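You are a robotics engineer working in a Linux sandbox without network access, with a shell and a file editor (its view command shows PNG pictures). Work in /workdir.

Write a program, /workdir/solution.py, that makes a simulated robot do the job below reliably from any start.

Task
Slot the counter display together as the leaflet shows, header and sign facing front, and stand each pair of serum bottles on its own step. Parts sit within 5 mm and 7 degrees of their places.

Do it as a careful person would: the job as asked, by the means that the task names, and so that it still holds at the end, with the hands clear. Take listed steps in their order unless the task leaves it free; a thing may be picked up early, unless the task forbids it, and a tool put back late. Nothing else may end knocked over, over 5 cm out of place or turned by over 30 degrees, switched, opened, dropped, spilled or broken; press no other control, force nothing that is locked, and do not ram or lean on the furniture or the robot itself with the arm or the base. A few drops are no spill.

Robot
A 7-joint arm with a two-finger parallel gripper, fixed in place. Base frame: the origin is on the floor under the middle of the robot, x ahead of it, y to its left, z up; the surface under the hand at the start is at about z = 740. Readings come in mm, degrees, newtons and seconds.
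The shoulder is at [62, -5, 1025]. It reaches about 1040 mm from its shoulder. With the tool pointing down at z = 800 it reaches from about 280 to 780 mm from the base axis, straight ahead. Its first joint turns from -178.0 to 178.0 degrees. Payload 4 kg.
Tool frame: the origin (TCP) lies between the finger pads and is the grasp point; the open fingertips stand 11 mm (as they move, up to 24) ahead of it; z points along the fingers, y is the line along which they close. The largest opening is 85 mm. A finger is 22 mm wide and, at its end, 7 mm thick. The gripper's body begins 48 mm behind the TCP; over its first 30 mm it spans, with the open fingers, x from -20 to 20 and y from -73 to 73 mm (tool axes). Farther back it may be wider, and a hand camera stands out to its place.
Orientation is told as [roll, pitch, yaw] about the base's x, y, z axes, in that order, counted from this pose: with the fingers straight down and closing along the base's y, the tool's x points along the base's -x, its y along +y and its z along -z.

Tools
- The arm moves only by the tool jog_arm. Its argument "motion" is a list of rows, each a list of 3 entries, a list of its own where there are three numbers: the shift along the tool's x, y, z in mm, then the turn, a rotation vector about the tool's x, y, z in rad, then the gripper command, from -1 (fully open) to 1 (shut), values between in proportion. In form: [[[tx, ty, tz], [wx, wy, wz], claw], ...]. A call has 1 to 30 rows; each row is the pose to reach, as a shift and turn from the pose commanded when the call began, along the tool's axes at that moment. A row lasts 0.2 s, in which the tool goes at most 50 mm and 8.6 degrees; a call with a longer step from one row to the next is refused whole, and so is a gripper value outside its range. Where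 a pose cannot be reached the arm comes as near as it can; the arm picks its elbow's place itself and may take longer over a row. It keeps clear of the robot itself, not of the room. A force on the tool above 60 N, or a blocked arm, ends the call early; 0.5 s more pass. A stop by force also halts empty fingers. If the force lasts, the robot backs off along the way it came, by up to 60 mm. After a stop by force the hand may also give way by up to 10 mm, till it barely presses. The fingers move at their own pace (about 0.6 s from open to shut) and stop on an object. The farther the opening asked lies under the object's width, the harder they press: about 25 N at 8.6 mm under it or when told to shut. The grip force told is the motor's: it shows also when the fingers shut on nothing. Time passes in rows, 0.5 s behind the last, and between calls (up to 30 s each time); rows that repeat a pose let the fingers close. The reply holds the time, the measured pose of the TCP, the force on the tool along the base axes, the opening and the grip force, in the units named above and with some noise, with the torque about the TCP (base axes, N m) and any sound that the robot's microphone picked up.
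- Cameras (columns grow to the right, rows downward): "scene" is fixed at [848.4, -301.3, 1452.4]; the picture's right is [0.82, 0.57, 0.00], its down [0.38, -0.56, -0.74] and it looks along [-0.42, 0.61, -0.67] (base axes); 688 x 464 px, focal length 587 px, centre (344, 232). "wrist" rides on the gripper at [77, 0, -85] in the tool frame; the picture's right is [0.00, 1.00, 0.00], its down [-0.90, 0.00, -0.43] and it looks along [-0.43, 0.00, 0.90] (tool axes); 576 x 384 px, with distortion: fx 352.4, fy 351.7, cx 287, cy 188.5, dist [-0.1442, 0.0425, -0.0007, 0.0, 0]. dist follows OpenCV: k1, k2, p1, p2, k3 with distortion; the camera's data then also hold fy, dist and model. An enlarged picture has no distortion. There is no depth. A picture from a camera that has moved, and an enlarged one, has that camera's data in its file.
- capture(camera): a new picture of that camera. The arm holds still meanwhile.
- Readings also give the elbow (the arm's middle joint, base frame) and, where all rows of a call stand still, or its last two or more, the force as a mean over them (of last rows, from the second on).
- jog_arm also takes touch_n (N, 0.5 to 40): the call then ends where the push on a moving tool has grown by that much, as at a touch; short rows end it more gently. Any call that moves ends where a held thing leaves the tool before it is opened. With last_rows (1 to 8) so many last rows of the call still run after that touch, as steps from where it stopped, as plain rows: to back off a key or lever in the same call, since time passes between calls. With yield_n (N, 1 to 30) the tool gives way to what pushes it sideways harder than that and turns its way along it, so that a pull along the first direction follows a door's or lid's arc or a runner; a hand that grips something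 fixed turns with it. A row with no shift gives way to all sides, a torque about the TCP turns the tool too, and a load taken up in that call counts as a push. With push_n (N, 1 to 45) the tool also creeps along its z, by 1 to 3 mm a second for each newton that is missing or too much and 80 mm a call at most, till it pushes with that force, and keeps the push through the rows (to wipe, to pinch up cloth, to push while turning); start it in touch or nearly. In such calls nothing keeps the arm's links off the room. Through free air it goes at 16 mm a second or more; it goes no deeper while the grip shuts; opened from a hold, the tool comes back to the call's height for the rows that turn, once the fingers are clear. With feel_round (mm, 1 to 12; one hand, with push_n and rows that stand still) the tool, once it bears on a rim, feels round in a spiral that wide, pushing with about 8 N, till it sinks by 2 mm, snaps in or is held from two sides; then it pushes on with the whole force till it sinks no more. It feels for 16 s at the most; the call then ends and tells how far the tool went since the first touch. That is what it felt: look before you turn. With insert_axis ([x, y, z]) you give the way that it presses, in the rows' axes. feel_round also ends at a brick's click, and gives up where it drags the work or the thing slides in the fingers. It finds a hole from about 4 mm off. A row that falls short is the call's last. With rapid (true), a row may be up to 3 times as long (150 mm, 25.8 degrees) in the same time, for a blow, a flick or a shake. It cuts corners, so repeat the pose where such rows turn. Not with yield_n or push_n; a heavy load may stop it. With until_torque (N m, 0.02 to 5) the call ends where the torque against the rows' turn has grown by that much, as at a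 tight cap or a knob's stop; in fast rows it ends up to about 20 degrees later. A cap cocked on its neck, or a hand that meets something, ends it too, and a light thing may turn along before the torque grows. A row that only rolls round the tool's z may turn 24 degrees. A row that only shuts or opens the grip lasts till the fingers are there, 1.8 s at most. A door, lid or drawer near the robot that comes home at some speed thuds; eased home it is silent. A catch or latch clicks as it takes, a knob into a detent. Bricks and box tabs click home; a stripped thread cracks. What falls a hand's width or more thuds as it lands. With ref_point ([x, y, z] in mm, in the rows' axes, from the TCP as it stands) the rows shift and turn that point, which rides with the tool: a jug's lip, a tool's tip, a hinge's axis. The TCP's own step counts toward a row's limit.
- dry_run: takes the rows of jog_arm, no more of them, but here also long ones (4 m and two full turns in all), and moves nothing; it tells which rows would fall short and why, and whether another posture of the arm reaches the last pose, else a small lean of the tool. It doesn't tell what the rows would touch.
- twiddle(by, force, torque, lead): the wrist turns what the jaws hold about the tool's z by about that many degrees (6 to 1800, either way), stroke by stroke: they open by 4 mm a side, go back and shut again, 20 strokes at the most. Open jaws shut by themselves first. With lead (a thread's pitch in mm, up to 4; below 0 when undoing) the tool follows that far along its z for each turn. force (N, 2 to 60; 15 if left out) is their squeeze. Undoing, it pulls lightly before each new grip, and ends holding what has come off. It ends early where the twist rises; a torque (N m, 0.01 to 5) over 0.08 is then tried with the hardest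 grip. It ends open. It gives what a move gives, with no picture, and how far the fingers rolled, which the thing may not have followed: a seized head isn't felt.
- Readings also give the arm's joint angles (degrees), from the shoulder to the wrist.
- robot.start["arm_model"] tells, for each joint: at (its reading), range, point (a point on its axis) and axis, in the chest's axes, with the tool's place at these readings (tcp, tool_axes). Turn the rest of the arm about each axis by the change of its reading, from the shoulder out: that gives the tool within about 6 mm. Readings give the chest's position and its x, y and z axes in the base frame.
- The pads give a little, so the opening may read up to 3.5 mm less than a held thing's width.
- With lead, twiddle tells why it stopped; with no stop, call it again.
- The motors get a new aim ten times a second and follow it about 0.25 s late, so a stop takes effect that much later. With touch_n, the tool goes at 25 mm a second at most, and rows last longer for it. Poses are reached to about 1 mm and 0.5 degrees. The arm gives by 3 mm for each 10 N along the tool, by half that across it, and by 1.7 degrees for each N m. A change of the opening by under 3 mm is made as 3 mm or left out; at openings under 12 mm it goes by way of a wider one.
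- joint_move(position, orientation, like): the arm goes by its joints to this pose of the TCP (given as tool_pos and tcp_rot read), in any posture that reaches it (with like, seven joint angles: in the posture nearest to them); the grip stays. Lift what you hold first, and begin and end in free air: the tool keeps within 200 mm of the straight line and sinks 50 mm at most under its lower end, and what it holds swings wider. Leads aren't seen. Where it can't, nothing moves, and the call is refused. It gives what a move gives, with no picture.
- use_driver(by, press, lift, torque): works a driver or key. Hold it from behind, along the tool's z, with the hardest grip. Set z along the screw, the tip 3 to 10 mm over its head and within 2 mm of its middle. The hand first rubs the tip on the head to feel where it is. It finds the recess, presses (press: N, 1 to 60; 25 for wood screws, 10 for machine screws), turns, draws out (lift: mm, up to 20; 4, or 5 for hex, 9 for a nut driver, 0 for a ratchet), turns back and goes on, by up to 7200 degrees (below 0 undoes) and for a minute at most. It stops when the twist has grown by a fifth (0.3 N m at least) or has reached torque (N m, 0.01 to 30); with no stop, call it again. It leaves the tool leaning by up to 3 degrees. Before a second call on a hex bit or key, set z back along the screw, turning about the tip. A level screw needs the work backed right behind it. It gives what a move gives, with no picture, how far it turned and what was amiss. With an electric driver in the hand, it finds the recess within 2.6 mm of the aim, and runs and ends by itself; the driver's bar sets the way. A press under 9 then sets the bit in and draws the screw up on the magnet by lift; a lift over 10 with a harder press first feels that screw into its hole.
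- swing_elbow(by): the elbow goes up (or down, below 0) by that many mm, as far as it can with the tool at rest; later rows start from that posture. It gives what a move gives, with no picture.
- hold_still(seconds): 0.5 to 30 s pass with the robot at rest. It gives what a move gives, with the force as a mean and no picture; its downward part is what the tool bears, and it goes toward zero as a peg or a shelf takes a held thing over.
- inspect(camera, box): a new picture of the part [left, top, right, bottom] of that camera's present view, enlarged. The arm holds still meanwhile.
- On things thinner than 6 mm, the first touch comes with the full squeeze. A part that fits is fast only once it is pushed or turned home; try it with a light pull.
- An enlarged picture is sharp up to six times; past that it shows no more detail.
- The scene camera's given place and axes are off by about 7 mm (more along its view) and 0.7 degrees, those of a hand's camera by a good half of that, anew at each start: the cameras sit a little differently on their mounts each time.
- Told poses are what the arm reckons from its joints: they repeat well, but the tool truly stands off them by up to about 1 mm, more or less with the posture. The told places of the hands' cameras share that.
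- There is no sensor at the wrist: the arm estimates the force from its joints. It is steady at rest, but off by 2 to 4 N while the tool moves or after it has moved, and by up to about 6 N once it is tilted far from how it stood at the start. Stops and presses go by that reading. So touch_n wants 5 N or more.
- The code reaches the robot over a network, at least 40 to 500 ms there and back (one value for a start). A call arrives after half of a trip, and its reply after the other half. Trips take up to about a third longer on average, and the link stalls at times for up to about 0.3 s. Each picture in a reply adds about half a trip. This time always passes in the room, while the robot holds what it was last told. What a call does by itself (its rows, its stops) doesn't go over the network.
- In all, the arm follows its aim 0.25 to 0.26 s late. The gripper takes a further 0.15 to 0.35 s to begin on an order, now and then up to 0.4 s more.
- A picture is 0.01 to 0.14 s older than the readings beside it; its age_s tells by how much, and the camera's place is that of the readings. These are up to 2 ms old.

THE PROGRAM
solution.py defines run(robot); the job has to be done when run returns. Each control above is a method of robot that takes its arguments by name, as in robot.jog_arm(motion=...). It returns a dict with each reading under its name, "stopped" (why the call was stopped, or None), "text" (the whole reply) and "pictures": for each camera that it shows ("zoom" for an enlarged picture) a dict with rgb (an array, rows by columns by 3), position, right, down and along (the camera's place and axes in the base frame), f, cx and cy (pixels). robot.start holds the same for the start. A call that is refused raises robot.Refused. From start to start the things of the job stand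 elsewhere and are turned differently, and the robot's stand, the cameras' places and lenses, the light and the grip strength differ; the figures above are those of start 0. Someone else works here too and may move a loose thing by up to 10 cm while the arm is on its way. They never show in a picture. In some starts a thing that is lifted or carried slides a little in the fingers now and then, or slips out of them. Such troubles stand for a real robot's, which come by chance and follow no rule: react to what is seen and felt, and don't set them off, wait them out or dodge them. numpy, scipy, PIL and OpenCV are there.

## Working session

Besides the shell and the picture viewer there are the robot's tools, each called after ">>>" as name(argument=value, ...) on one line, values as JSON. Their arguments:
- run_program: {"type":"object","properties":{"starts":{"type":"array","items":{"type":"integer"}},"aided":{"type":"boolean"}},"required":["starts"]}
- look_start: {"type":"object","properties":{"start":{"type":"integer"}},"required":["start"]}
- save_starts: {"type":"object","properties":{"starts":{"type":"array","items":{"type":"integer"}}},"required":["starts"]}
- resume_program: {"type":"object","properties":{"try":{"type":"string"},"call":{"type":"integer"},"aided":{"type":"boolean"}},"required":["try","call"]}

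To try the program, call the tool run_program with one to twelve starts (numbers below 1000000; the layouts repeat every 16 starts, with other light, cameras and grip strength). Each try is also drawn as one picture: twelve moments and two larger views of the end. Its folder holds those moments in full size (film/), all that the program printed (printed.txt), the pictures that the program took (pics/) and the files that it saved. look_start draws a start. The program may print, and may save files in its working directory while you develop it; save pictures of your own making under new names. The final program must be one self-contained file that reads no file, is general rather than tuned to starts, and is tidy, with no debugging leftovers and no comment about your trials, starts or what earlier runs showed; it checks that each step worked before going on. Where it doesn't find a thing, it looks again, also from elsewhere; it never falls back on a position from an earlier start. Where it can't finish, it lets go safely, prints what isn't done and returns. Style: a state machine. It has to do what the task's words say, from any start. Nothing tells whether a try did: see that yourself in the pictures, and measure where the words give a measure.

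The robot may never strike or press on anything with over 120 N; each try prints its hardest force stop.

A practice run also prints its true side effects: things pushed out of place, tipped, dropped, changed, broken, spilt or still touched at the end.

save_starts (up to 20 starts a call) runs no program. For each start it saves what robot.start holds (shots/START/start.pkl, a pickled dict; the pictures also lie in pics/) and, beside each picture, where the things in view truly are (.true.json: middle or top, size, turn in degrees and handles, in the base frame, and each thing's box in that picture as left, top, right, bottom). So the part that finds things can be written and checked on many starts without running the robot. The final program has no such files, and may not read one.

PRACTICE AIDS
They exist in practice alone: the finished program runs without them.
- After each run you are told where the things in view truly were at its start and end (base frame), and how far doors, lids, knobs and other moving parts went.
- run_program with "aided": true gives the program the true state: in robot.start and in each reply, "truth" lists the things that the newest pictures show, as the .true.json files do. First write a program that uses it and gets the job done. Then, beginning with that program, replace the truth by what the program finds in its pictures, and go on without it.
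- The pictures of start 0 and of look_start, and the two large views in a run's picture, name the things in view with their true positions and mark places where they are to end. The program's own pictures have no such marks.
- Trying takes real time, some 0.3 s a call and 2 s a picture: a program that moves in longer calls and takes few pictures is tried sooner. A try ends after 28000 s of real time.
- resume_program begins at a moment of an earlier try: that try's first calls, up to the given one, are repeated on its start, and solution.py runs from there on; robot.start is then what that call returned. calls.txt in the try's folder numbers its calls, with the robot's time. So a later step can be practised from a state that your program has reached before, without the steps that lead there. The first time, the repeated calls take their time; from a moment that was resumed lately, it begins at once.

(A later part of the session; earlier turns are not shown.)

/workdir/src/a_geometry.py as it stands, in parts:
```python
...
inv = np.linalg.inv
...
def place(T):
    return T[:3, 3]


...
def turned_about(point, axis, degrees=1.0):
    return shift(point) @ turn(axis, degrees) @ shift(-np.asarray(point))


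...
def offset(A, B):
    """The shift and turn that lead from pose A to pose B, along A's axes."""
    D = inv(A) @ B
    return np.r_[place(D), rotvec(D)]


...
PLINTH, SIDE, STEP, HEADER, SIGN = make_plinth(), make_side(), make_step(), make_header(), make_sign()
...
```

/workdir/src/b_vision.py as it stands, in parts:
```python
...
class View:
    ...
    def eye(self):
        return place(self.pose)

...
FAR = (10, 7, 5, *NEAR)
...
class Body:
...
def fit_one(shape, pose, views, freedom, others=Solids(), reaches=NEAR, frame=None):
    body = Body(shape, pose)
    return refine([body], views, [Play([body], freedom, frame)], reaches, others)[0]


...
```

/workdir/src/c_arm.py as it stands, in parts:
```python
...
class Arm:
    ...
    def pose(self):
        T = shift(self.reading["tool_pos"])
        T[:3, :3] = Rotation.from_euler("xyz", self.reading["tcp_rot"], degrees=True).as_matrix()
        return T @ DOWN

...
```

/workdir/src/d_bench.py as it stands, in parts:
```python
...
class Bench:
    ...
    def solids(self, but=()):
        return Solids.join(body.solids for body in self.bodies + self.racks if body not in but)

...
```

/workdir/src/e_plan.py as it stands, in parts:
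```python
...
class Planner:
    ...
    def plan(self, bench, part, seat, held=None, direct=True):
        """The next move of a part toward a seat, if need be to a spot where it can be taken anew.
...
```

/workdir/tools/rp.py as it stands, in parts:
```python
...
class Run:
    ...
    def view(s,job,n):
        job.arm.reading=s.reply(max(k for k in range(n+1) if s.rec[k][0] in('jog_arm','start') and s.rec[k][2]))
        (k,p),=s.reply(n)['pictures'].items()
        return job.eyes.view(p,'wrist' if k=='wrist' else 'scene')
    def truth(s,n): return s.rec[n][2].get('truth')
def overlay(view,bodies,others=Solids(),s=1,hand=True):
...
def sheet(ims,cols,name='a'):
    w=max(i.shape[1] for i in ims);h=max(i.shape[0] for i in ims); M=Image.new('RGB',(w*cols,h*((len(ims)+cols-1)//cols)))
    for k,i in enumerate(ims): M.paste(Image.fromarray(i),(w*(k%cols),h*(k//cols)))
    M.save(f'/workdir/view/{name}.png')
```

```bash
cd /workdir && cut -c1-200 runs/036_start218/log.txt | head -30
```

```text
189 0s choose>approach header cost 12.8 to '' lean 0.0 0.0 tilt 40 39 w6 at(-160.0 -85.6 52.5)t0 cpu30
189 297s approach>grasp  fit 1897/0.87 err(1.0 -1.5 -1.1) tilt 85/85
193 318s grasp>lift w 6.1 scoop
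205 324s aim>carry slip(-7.2 1.1 1.7 0.4 5.5 2.2) fit 1012/0.73 err(-3.0 -1.4 1.3) tilt 5/4 | base fit 1601/0.96 err(1.5 -0.4 -0.7) tilt 0/0
208 326s aim>insert slip(-2.2 -0.9 0.2 1.2 1.4 0.2) fit 984/0.80 err(-6.1 -1.3 2.6) tilt 2/6 | base fit 1542/0.95 err(0.6 -0.3 -0.9) tilt 0/0
210 336s insert>aim stops [9.9, 9.9] left 35.4 F(2.7 1.4 1.6) probes 7
217 336s aim>carry slip(8.1 2.0 4.2 2.4 3.6 0.5) fit 1006/0.68 err(-9.9 8.9 3.8) tilt 4/7 | base fit 1424/0.94 err(1.2 -0.3 -0.8) tilt 0/0
220 338s aim>insert slip(1.0 0.2 2.4 1.6 0.8 0.8) fit 995/0.71 err(-10.6 11.5 2.3) tilt 2/10 | base fit 1326/0.95 err(0.9 -0.4 -1.1) tilt 0/0
222 345s insert>release stops [-2.6] left -2.6 F(-0.6 -0.9 1.0) probes 6
229 350s verify>search misfit(-1.2 -2.1 -2.9) 4.6 fit 1373/0.19 err(24.9 7.5 31.3) tilt 4/90
231 364s search>choose missing [] head(-180.2 -94.5 14.2)t90 err(0.9 -0.3 -1.0) tilt 0/0 cpu24
240 364s choose>approach header cost 11.4 to '' lean 0.0 0.0 tilt 50 14 w6 at(-158.4 -85.8 48.9)t0 cpu30
240 401s approach>grasp  fit 2577/0.95 err(0.6 -0.4 -0.5) tilt 90/90
244 417s grasp>lift w 6.4 scoop
255 422s aim>carry slip(8.9 2.1 1.6 2.6 2.5 0.6) fit 934/0.72 err(-5.6 9.6 0.3) tilt 4/5 | base fit 767/0.85 err(1.7 -0.2 -1.4) tilt 0/0
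258 424s aim>insert slip(2.4 0.4 0.9 2.1 -0.2 0.6) fit 913/0.75 err(-7.7 11.3 -1.0) tilt 2/8 | base fit 610/0.89 err(1.3 -0.2 -1.6) tilt 0/0
260 430s insert>release stops [0.7] left 0.7 F(-0.7 2.0 -0.5) probes 7
267 435s verify>search misfit(2.4 -1.7 -3.2) 7.4 fit 848/0.15 err(24.8 14.4 31.4) tilt 7/90
269 448s search>choose missing [] head(-180.8 -98.0 14.2)t90 err(0.8 -0.4 -0.8) tilt 0/0 cpu24
278 448s choose>approach header cost 11.3 to '' lean 0.0 0.0 tilt 50 14 w6 at(-158.1 -85.4 49.2)t0 cpu30
278 486s approach>grasp  fit 2600/0.95 err(0.0 -0.7 -0.7) tilt 90/90
282 502s grasp>lift w 6.4 scoop
293 507s aim>carry slip(8.2 2.4 1.9 2.9 3.8 0.3) fit 932/0.72 err(-7.5 10.7 1.7) tilt 5/6 | base fit 746/0.85 err(1.6 -0.2 -1.4) tilt 0/0
296 509s aim>insert slip(2.4 0.0 1.4 0.9 -0.2 0.4) fit 925/0.73 err(-8.1 13.7 0.1) tilt 1/9 | base fit 671/0.81 err(1.4 0.1 -1.3) tilt 0/0
298 516s insert>release stops [-0.1] left -0.1 F(3.8 1.4 -0.7) probes 7
305 520s verify>search misfit(2.6 -0.0 -4.4) 8.1 fit 854/0.16 err(23.1 15.0 30.4) tilt 8/90
307 534s search>choose missing [] head(-179.8 -97.3 14.3)t90 err(1.5 -0.4 -0.8) tilt 0/0 cpu22
316 534s choose>approach header cost 11.3 to '' lean 0.0 0.0 tilt 50 14 w6 at(-158.2 -85.0 49.4)t0 cpu30
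316 571s approach>grasp  fit 2579/0.95 err(0.5 0.2 -0.3) tilt 90/90
320 587s grasp>lift w 6.4 scoop
```

```bash
cd /workdir && cat > /tmp/s5.py <<'E'
from rp import *
r=Run('036_start218'); ims=[]
for a in (205,255):
    job=r.job(a,'aim'); b=job.bench; part=job.plan.part; tool=job.arm.pose
    views=[r.view(job,a+1),r.view(job,a+2)]; part.pose=tool@inv(job.held.pose)
    for n in range(a-6,a+3):
        if r.rec[n][2]: print(n,r.rec[n][0],r.rec[n][2].get('width'),r.rec[n][2].get('tcp_rot'),[(t['centre'],t['yaw'],t['tilt']) for t in r.truth(n) if 'header' in t['name']])
    best=[]
    for sw in range(-24,25,6):
      for tx in (-6,0,6):
        P=tool@turned_about(Z*22,Y,sw)@turned_about(Z*22,X,tx)@inv(job.held.pose)
        best.append(fit_one(HEADER,P,views,(6,3,8,6,8,6),b.solids(),FAR[1:],tool))
    best.sort(key=lambda f:-f.merit)
    for f in best[:3]: print(f.seen,f.support,offset(np.eye(4),inv(tool)@f.pose@job.held.pose),place(f.pose))
    ims+=[overlay(v,[Body(HEADER,best[0].pose)],b.solids()) for v in views]
sheet(ims,2)
E
PYTHONPATH=tools:$PYTHONPATH python /tmp/s5.py | cut -c1-200
```

```text
199 jog_arm 27.5 [-39.7, 3.8, 160.0] [([482.0, 489.0, 771.0], 15.0, 85)]
200 jog_arm 10.9 [-40.1, 3.6, 160.3] [([484.0, 492.0, 772.0], 13.0, 84)]
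201 jog_arm 6.1 [-39.8, 3.8, 159.7] [([499.0, 514.0, 848.0], 4.0, 51)]
202 jog_arm 6.1 [-39.6, 3.6, 160.0] [([498.0, 517.0, 851.0], 2.0, 47)]
203 jog_arm 6.1 [-39.6, 3.5, 160.0] [([498.0, 517.0, 852.0], 2.0, 47)]
204 jog_arm 6.1 [-39.9, 4.1, 159.9] [([499.0, 522.0, 864.0], 2.0, 46)]
205 jog_arm 6.1 [-0.3, 38.7, -135.0] [([458.0, 464.0, 838.0], 42.0, 4)]
206 capture None None [([458.0, 464.0, 838.0], 42.0, 4)]
207 inspect None None [([458.0, 464.0, 838.0], 42.0, 4)]
1436.3402914638082 0.7261153962935813 [-3.27  0.15  1.7  -4.    2.87  0.15] [459.03 462.44 837.14]
1436.5999441315628 0.7232410888635686 [-3.35  0.16  1.7  -3.99  2.91  0.14] [459.   462.42 837.16]
1436.4933421358207 0.7204286425314932 [-3.3   0.15  1.71 -4.    2.88  0.15] [459.02 462.44 837.15]
249 jog_arm 21.8 [50.2, 0.0, -120.1] [([433.0, 476.0, 763.0], 46.0, 90)]
250 jog_arm 21.8 [50.2, 0.0, -120.6] [([434.0, 476.0, 763.0], 46.0, 90)]
251 jog_arm 9.9 [50.6, 0.2, -120.7] [([438.0, 475.0, 765.0], 47.0, 86)]
252 jog_arm 6.4 [49.6, 0.0, -120.3] [([457.0, 465.0, 821.0], 49.0, 56)]
253 jog_arm 6.4 [49.6, 0.0, -120.3] [([456.0, 466.0, 820.0], 49.0, 56)]
254 jog_arm 6.4 [49.6, 0.0, -120.4] [([459.0, 464.0, 836.0], 49.0, 56)]
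255 jog_arm 6.4 [-0.2, 13.7, -135.4] [([460.0, 464.0, 836.0], 43.0, 5)]
256 capture None None [([460.0, 464.0, 836.0], 43.0, 5)]
257 inspect None None [([460.0, 464.0, 836.0], 43.0, 5)]
1284.0793704354742 0.7625036339667904 [-0.06 -0.5   0.07 -5.27  1.94 -0.23] [461.04 462.61 835.17]
1284.0760700248024 0.7624491582508478 [-0.1  -0.49  0.08 -5.27  1.96 -0.23] [461.02 462.6  835.18]
1284.0797165788117 0.7593215115956139 [-0.08 -0.49  0.07 -5.27  1.95 -0.23] [461.03 462.61 835.18]
```

```bash
cd /workdir && wc -l src/*.py && cat src/f_job.py
```

```text
   425 src/a_geometry.py
   411 src/b_vision.py
   204 src/c_arm.py
   420 src/d_bench.py
   282 src/e_plan.py
   470 src/f_job.py
  2212 total
from e_plan import *


# ------------------------------------------------------------------ the job

BY_FACES = (3, 0.8, 8, 0.5, 8, 0.5)     # how a part may sit off in the fingers, along the tool's axes
BY_EDGES = (4, 1.2, 4, 3, 8, 3)
TOUCH = 9.0                             # N
# Where the camera looks (in the plinth's frame) and how the hand is turned: yaw, lean, side tilt.
LOOKOUTS = [((-20, -40), 0, 15, 5), ((-250, -30), 0, 25, 10), ((-190, -20), -90, 35, 0),
            ((0, -40), -90, 10, 0), ((180, -40), -90, 25, 0), ((200, -40), -180, 15, -10),
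            ((-40, -40), -180, 20, 0)]
# Where to try a part, round the measured place, when it doesn't go in.
PROBES = [(0, 0), (0, 0), (1.2, 1.2), (-1.2, -1.2), (1.2, -1.2), (-1.2, 1.2), (2.4, 2.4), (-2.4, -2.4)]
MOST_PICKS, MOST_SEARCHES = 10, 16


class State(Enum):
    SURVEY = auto()     # find the plinth and every part
    CHOOSE = auto()     # take the next empty seat, and a part and a grasp for it
    APPROACH = auto()   # go to the part and look whether it is still there
    GRASP = auto()
    LIFT = auto()
    CARRY = auto()
    AIM = auto()        # measure the part in the hand and its place
    INSERT = auto()
    RELEASE = auto()
    VERIFY = auto()
    RECOVER = auto()    # a move was stopped
    SEARCH = auto()     # something isn't where it was thought to be
    REVIEW = auto()     # look the finished display over
    STOP = auto()


class Interrupted(Exception):
    """A move was stopped before its end."""


class Stuck(Exception):
    """The job can't go on."""


class Job:
    def __init__(self, robot):
        self.robot = robot
        self.arm = Arm(robot)
        self.eyes = Eyes(self.arm)
        self.planner = Planner(self.arm)
        self.bench = self.seat = self.plan = None
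        self.held = None            # the Grasp of the part in the hand, as last measured
        self.done = {}              # the part in each filled seat
        self.probes = []
        self.clues = []             # the pictures that showed a part not to be at its place
        self.in_doubt = False       # whether the display may not be as it is thought to be
        self.counts = Counter()
        self.state = State.SURVEY

    def run(self):
        try:
            while self.state is not State.STOP:
                try:
                    self.state = getattr(self, self.state.name.lower())()
                except (Interrupted, self.robot.Refused):
                    self.count("stopped moves", 12)
                    self.state = State.RECOVER
        except Stuck as reason:
            print("Stopped:", reason)
        self.finish()

    def count(self, what, most):
        self.counts[what] += 1
        if self.counts[what] > most:
            raise Stuck("too many " + what)

    # -------------------------------------------------------------- moving and looking

    def move(self, poses, speed=1.0, **options):
        if not self.arm.follow(poses, speed, **options):
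            miss = offset(self.arm.pose, poses[-1])
            if self.held and not self.holding():
                raise Interrupted
            if norm(miss[:3]) > 4 or norm(miss[3:]) > 2:
                self.planner.mishaps.append(poses[-1])
                raise Interrupted

    def holding(self):
        return abs(self.arm.width - self.held.width) < max(2.5, 0.15 * self.held.width)

    def travel(self, goal):
        points = hand_points(round(self.arm.width))
        if self.held:
            points = np.r_[points, apply(inv(self.held.pose), self.plan.part.shape.points)]
        if self.bench:
            obstacles = self.bench.obstacles()
        else:
            obstacles = Solids.box((-1500, 1500), (-1500, 1500), (0, BOARD_LEVEL + 170))
        poses, rooms = self.planner.route(goal, points, obstacles)
        self.move(poses, np.clip(rooms / 35, 0.3, 0.8 if self.held else 1))

    def viewpoint(self, frame, lookout, distance=420):
        (x, y), yaw, lean, tilt = lookout
        attitude = frame @ turn(X, lean) @ turn(Y, tilt) @ turn(Z, yaw) @ DOWN
        return self.arm.lean(self.eyes.facing(apply(frame, (x, y, 20)), attitude, distance), slack=10)[0]

    def look_from(self, frame, lookout):
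        self.travel(self.viewpoint(frame, lookout))
        return self.eyes.look("wrist")

    def facing_robot(self, point):
        """A frame on the board at this point whose y leads away from the robot."""
        return shift(*point[:2], BOARD_LEVEL) @ turn(Z, heading(self.arm.outward(point)) - 90)

    def board_zooms(self):
        return [self.eyes.zoom(apply(self.bench.frame, Solids.box(xs, (-200, 120), (0, 100)).surface(400)))
                for xs in ((-400, 60), (-110, 400))]

    def close_views(self, part):
        """A picture from the wrist, and an enlarged one of the part and what it stands on."""
        points = part.points
        if self.bench.solids([part]).clearance(points) < 50 and part.shape is not STEP:
            points = np.r_[points, place(part.pose) + np.eye(3) * 70, place(part.pose) - np.eye(3) * 70]
        return [self.eyes.look("wrist"), self.eyes.zoom(points)]

    def confirm(self, part, freedom):
        """Measures a resting part from close by; forgets its place if it isn't there."""
        views = self.close_views(part)
        starts = [(part.pose, FAR[1:])]
        if part.shape in RACKS:
            foot, along = part.points[part.points[:, 2].argmin()], np.cross(part.pose[:3, :3] @ part.shape.normal, Z)
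            starts += [(turned_about(foot, along, lean) @ part.pose, NEAR) for lean in (-3, 0, 3)]
        others = self.bench.solids([part])
        fits = [fit_one(part.shape, pose, views, freedom, others, reaches) for pose, reaches in starts]
        part.pose = max(fits, key=lambda fit: fit.merit).pose
        if convincing(part.shape, self.bench.follow_up(views, [Play([part], freedom, reach=2)])[part]):
            return True
        self.bench.lose(part)
        self.clues = views
        return False

    def find_in_hand(self, part, views, freedom):
        """The pose of the held part, which may have slid or swung between the fingers."""
        tool, others = self.arm.pose, self.bench.solids()
        pads = Z * (tip_reach(self.held.width) - 12)

        def slipped(across, slides, swings):
            return np.array([tool @ shift(x, 0, z) @ turned_about(pads, Y, swing) @ inv(self.held.pose)
                             for x, z, swing in product(across, slides, swings)])

        def fitted(poses):
            return [fit_one(part.shape, pose, views, freedom, others, (5, *NEAR), tool) for pose in poses]

        def likelihood(fit):
            slip = offset(part.pose, fit.pose)
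            return fit.merit - 0.003 * fit.seen * min(norm(slip[:3]) + norm(slip[3:]), 20)

        fits = fitted(slipped([0], (0, 6, 12), (0, 6, -6, 13, -13)))
        if max(fits, key=likelihood).support < part.shape.proof + 0.1:
            poses = slipped(range(-70, 71, 5), range(-30, 61, 5), range(-90, 91, 6))
            poses = poses[part.shape.solids.distances(inv(poses)[:, :3] @ tool @ np.r_[pads, 1]).min(0) < 12]
            fits += fitted(poses[np.argsort(-colour_scores(part.shape, poses, views, 3))[:100:5]])
        return max(fits, key=likelihood).pose

    # -------------------------------------------------------------- the states

    def survey(self):
        self.arm.grip(85)
        scene = self.eyes.first["scene"].pose
        middle = place(scene) + scene[:3, 2] * (BOARD_LEVEL - place(scene)[2]) / scene[2, 2]
        for swing in (0, 25, -25, 50, -50):
            frame = self.facing_robot(apply(turned_about(self.arm.shoulder, Z, swing), middle))
            overhead = self.viewpoint(frame, ((0, 0), -45, 20, 0), 480)
            rise = np.clip(place(overhead)[2] - place(self.arm.pose)[2], 0, 150)
            self.arm.follow([self.arm.lean(shift(Z * rise) @ self.arm.pose)[0]])
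            self.arm.unwind(overhead)
            first = self.eyes.look("wrist")
            first.camera.balance(first.brightest(), BRIGHTEST_RGB)
            rough = find_plinth(first)
            if rough is None:
                rough = find_plinth(self.eyes.look("scene"))
            if rough is None:
                continue
            frame = levelled(rough, BOARD_LEVEL)
            if frame[:3, 1] @ self.arm.outward(place(frame)) < 0:
                frame = frame @ HALF_TURN
            self.bench = take_stock([first] + [self.look_from(frame, lookout) for lookout in LOOKOUTS], rough)
            if self.bench:
                correct_scene_camera(self.bench, self.board_zooms())
                return State.CHOOSE
        raise Stuck("the plinth wasn't found")

    def tick_off(self):
        """Notes which seats are filled. A side has to stand straight before it takes the steps."""
        for seat in reversed(SEATS):
            if any(seat in other.on for other in self.done):
                limits = LOOSELY
            elif seat.shape is SIDE:
                limits = 4, 3
            else:
                limits = (5, 7) if seat in self.done else (4, 5.5)
            self.done.pop(seat, None)
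            if self.bench.occupant(seat, *limits):
                self.done[seat] = self.bench.occupant(seat, *limits)

    def choose(self):
        bench = self.bench
        self.tick_off()
        empty = [seat for seat in SEATS if seat not in self.done]
        if not empty:
            return State.REVIEW
        loose = [part for part in bench.parts if part not in self.done.values()]
        strays = [part for part in loose if bench.over_plinth(part)]
        strays.sort(key=lambda part: -place(part.pose)[2])
        due = [part for part in loose if part.shape is empty[0].shape and part not in strays]
        due.sort(key=lambda part: (bench.at_home(part), norm(place(part.pose) - self.arm.shoulder)))
        wanted = Solids.join(part.solids for part in strays + due)
        beside = [part for part in loose if part not in strays + due and wanted.clearance(part.points) < 45]
        beside.sort(key=lambda part: wanted.clearance(part.points))
        for part in strays + due + beside:
            seats = [seat for seat in empty if seat.shape is part.shape]
            own = [seat for seat in seats if bench.occupant(seat, *LOOSELY) is part
                   and all(bench.occupant(below, *LOOSELY) for below in seat.on)]
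            self.seat = (own + seats)[0]
            self.plan = self.planner.plan(bench, part, self.seat, direct=self.seat in (empty[0], *own))
            if self.plan:
                return State.APPROACH
        self.count(f"looks for a way to take the {empty[0].name}", 3)
        return State.SEARCH

    def approach(self):
        plan, part = self.plan, self.plan.part
        self.count(f"tries at the {self.seat.name}", 2 * MOST_PICKS)
        self.arm.raise_elbow()
        self.arm.grip(plan.grasp.opening)
        self.travel(self.planner.before(self.planner.held_over(plan.source, plan.grasp, 0)[0]))
        before = part.pose
        tilt = 1.5 if part.shape in RACKS else 0.3
        if not self.confirm(part, (5, 5, 0.7, tilt, tilt, 4) if self.bench.at_home(part) else (5, 5, 2, 2, 2, 4)):
            return State.SEARCH
        if norm(place(part.pose) - place(before)) > 8 or norm(offset(before, part.pose)[3:]) > 8:
            return State.CHOOSE
        plan.source.pose = part.pose @ inv(before) @ plan.source.pose
        return State.GRASP

    def grasp(self):
        plan, arm = self.plan, self.arm
        self.count(f"grasps of the {self.seat.name}", MOST_PICKS)
        T = self.planner.held_over(plan.source, plan.grasp, 0)[0]
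        if self.scoop() if plan.grasp.scoop else self.reach_in(T):
            arm.grip(0)
            self.held = replace(plan.grasp, cost=0)
            if self.holding():
                return State.LIFT
            self.held = None
            arm.grip(plan.grasp.opening)
        self.planner.mishaps.append(T)
        self.move([self.planner.before(arm.pose)], 0.5)
        return State.SEARCH

    def reach_in(self, T):
        """Takes the open fingers to a grasp; False if they meet something or the part isn't between them."""
        arm, part, skims = self.arm, self.plan.part, self.plan.grasp.skims
        near = arm.lean(shift(Z * SKIM) @ T if skims else T @ shift(0, 0, -4))[0]
        self.move([self.planner.before(T), between(self.planner.before(T), near, 0.2)], 0.4)
        arm.follow([near], 0.3, touch_n=2 * TOUCH)
        if norm(place(arm.pose) - place(near)) > 4:
            return False
        arm.settle(near)
        fit = fit_one(part.shape, part.pose, [self.eyes.look("wrist")], (2,) * 6, self.bench.solids([part]))
        self.last_look = fit
        if fit.seen > 100 and fit.least < 0.25 * part.shape.proof:
            return False
        if skims:
            self.skim(T)
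        else:
            arm.follow([T], 0.3)
        return True

    def skim(self, T):
        """Feels for the top beside a flat part and sets the fingertips so that they close just over it."""
        arm, grasp = self.arm, self.plan.grasp
        advance = (tip_reach(grasp.width) - tip_reach(grasp.opening)) * -T[2, 2]
        arm.follow([shift(0, 0, -advance - 7) @ T], 0.05, touch_n=TOUCH)
        height = place(arm.pose)[2] + advance + 0.6 - place(T)[2]
        arm.follow([shift(0, 0, height + 3) @ T], 0.2)
        arm.settle(shift(0, 0, height) @ T)

    def scoop(self):
        """Pinches a lying plate by its edge and raises it till it lies along the fingers; False if that fails."""
        arm, way = self.arm, scooping(self.plan.part, self.plan.grasp)
        self.travel(self.planner.before(way[0]))
        arm.follow(way[:1], 0.3, touch_n=TOUCH)
        if norm(place(arm.pose) - place(way[0])) > 4:
            return False
        arm.settle(way[0])
        arm.follow(way[1:2], 0.1)
        arm.grip(0)
        return arm.width > self.plan.grasp.width - 2 and arm.follow(way[2:], 0.12)

    def column(self, spot, start, end):
        """Poses that take the held part from one height over a spot to another."""
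        heights = np.linspace(start, end, int(abs(end - start) / 4) + 2)[1:]
        return [self.planner.held_over(spot, self.held, height)[0] for height in heights]

    def lift(self):
        spot, turns = self.plan.source, self.bench.unhooking(self.plan.part)
        self.bench.lose(self.plan.part)
        self.probes = list(PROBES)
        if turns:
            self.move([self.arm.lean(T @ self.arm.pose)[0] for T in turns], 0.15)
            spot = replace(spot, pose=turns[-1] @ spot.pose, depth=25)
        self.move(self.column(spot, 0, spot.depth + 4), 0.15)
        return State.CARRY

    def carry(self):
        target = self.plan.target
        self.travel(self.planner.held_over(target, self.held, target.depth + HOVER)[0])
        return State.AIM

    def aim(self):
        bench, part, target, tool = self.bench, self.plan.part, self.plan.target, self.arm.pose
        if not self.holding():
            raise Interrupted
        part.pose = tool @ inv(self.held.pose)
        views = self.close_views(part)
        freedom = BY_EDGES if part.shape in RACKS and self.held.width > part.shape.thickness else BY_FACES
        part.pose = self.find_in_hand(part, views, freedom)
        base = target.base or bench.plinth
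        on_base = inv(base.pose) @ target.pose
        plays = [Play([part], freedom, tool, 2)] + [Play([base], (4, 4, 1, 0.05, 0.05, 1))] * (base in bench.racks)
        display = bench.follow_up(views, plays)[bench.plinth]
        self.held = replace(self.held, pose=inv(part.pose) @ tool)
        if target.base is bench.plinth and display.seen > 300 and not convincing(PLINTH, display):
            self.count("looks for the plinth", 5)
            if not bench.relocate([self.look_from(bench.frame, LOOKOUTS[3]), *self.board_zooms()]):
                self.in_doubt = True
                return self.replan()
        if target.name:
            target.pose = nearest_twin(part.shape, bench.goal(self.seat).pose, target.pose)
        elif target.base:
            target.pose = base.pose @ on_base
        hover, _ = self.planner.held_over(target, self.held, target.depth + HOVER)
        if self.planner.access(target, self.held, self.held.release, bench.obstacles())[1] is None:
            return self.replan()
        if norm(offset(self.arm.pose, hover)[3:]) > 4 or norm((place(hover) - place(self.arm.pose))[:2]) > 8:
            self.count(f"corrections of the {self.seat.name}", 2 * MOST_PICKS)
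            return State.CARRY
        return State.INSERT

    def replan(self, direct=False):
        """Finds a spot to set the held part down at, so that it can be taken anew; with direct, or its seat."""
        self.count("changes of plan", 16)
        plan = self.planner.plan(self.bench, self.plan.part, self.seat, self.held, direct)
        if not plan:
            raise Stuck(f"no way to put the {self.plan.part.shape.name} down")
        self.plan, self.probes = plan, list(PROBES)
        return State.CARRY

    def insert(self):
        arm, target = self.arm, self.plan.target
        spot = replace(target, pose=shift(self.bench.frame[:3, :2] @ self.probes.pop(0)) @ target.pose)
        entry = self.column(spot, spot.depth + HOVER, spot.depth + 3)
        self.move(entry, 0.3)
        arm.settle(entry[-1])
        seated, lean = self.planner.held_over(spot, self.held, 0)
        bottom, wedged = place(seated)[2], spot.wedges_at(lean)
        left = spot.depth + 3
        for _ in range(4):
            through = arm.follow(self.column(spot, left, -2.5 if self.held.sure else -9), 0.12, touch_n=TOUCH)
            left, before = place(arm.pose)[2] - bottom, left
            if not self.holding():
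                raise Interrupted
            if left < (2.4 + 1.2 * wedged if target.base else 8):
                return State.RELEASE
            if through or before - left < 1:
                break
        self.move(self.column(spot, left, spot.depth + HOVER), 0.25)
        if self.probes:
            return State.AIM
        self.bench.refusals.add((target.base, target.shape))
        self.in_doubt = True
        return self.replan()

    def straighten(self):
        """Pushes leaning sides upright with the part that has just been set on them."""
        bench, target = self.bench, self.plan.target
        across = bench.plinth.pose[:3, 0]
        back = across * (across @ (place(bench.seat_pose(self.seat)) - place(target.pose)))
        if norm(back) > 2.5:
            self.arm.follow([shift(back) @ self.arm.pose], 0.05, touch_n=TOUCH)
            target.pose = shift(back) @ target.pose
            for seat in SEATS:
                part = bench.occupant(seat, *LOOSELY)
                if part:
                    part.pose = nearest_twin(part.shape, bench.seat_pose(seat), part.pose)

    def release(self):
        arm, part = self.arm, self.plan.part
        if self.plan.target.on and not part.shape.round:
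            self.straighten()
        held, self.held = self.held, None
        part.pose = self.plan.target.pose
        self.bench.parts.append(part)
        arm.grip(held.release)
        self.move([self.planner.before(arm.pose)], 0.4, rest=6)
        return State.VERIFY

    def verify(self):
        there = self.confirm(self.plan.part, (3, 3, 3, 4, 4, 2))
        return State.CHOOSE if there and not self.in_doubt else State.SEARCH

    def recover(self):
        arm = self.arm
        arm.follow([arm.pose], rest=2)
        strained = arm.strained
        if self.held and not self.holding():
            self.held = None
            self.bench.traces[self.plan.part.shape].append(self.plan.target.pose)
        arm.follow([arm.lean(shift(0, 0, 30) @ arm.pose)[0]], 0.3, touch_n=2 * TOUCH)
        arm.raise_elbow()
        if self.bench is None:
            return State.SURVEY
        if strained:
            aloft = self.viewpoint(self.bench.frame, LOOKOUTS[3], 500)
            arm.follow([arm.lean(shift(Z * (place(aloft) - place(arm.pose))) @ arm.pose)[0]], 0.5)
            arm.unwind(aloft)
        return self.replan(direct=bool(self.plan.target.name)) if self.held else State.SEARCH

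    def search(self):
        self.count("searches", MOST_SEARCHES)
        bench = self.bench
        focus = apply(inv(bench.frame), place(self.arm.pose))[:2]
        views, self.clues, self.in_doubt = self.clues, [], False
        for count, lookout in enumerate(sorted(LOOKOUTS, key=lambda lookout: norm(lookout[0] - focus)), 1):
            self.travel(self.viewpoint(bench.frame, lookout))
            if count == 1:
                self.arm.grip(85)
            views.append(self.eyes.look("wrist"))
            if count == 3 and bench.recount(views + self.board_zooms(), 0.35):
                return State.CHOOSE
        bench.recount(views + self.board_zooms())
        return State.CHOOSE

    def review(self):
        self.arm.grip(30)
        views = [self.look_from(self.bench.frame, LOOKOUTS[k]) for k in (0, 6)]
        self.bench.recount(views + [self.eyes.zoom(np.concatenate([body.points for body in self.bench.mounted()]))])
        if all(self.bench.occupant(seat, 5, 7) for seat in SEATS):
            return State.STOP
        self.count("reviews", 3)
        return State.CHOOSE

    def finish(self):
        """Sets down what the hand still holds, takes the hand clear and tells what isn't done."""
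        arm = self.arm
        try:
            if self.held and self.holding():
                arm.follow([arm.lean(shift(0, 0, -300) @ arm.pose)[0]], 0.3, touch_n=TOUCH)
                arm.grip(self.held.release)
                arm.follow([self.planner.before(arm.pose)], 0.4)
            self.held = None
            if self.bench and place(arm.pose)[2] < self.bench.level + 260:
                self.look_from(self.bench.frame, LOOKOUTS[3])
        except (Interrupted, self.robot.Refused):
            print("The hand couldn't be taken clear.")
        undone = [seat.name for seat in SEATS if not (self.bench and self.bench.occupant(seat, 5, 7))]
        print("Not done: " + ", ".join(undone) if undone else "The display stands complete.")


def run(robot):
    Job(robot).run()
```

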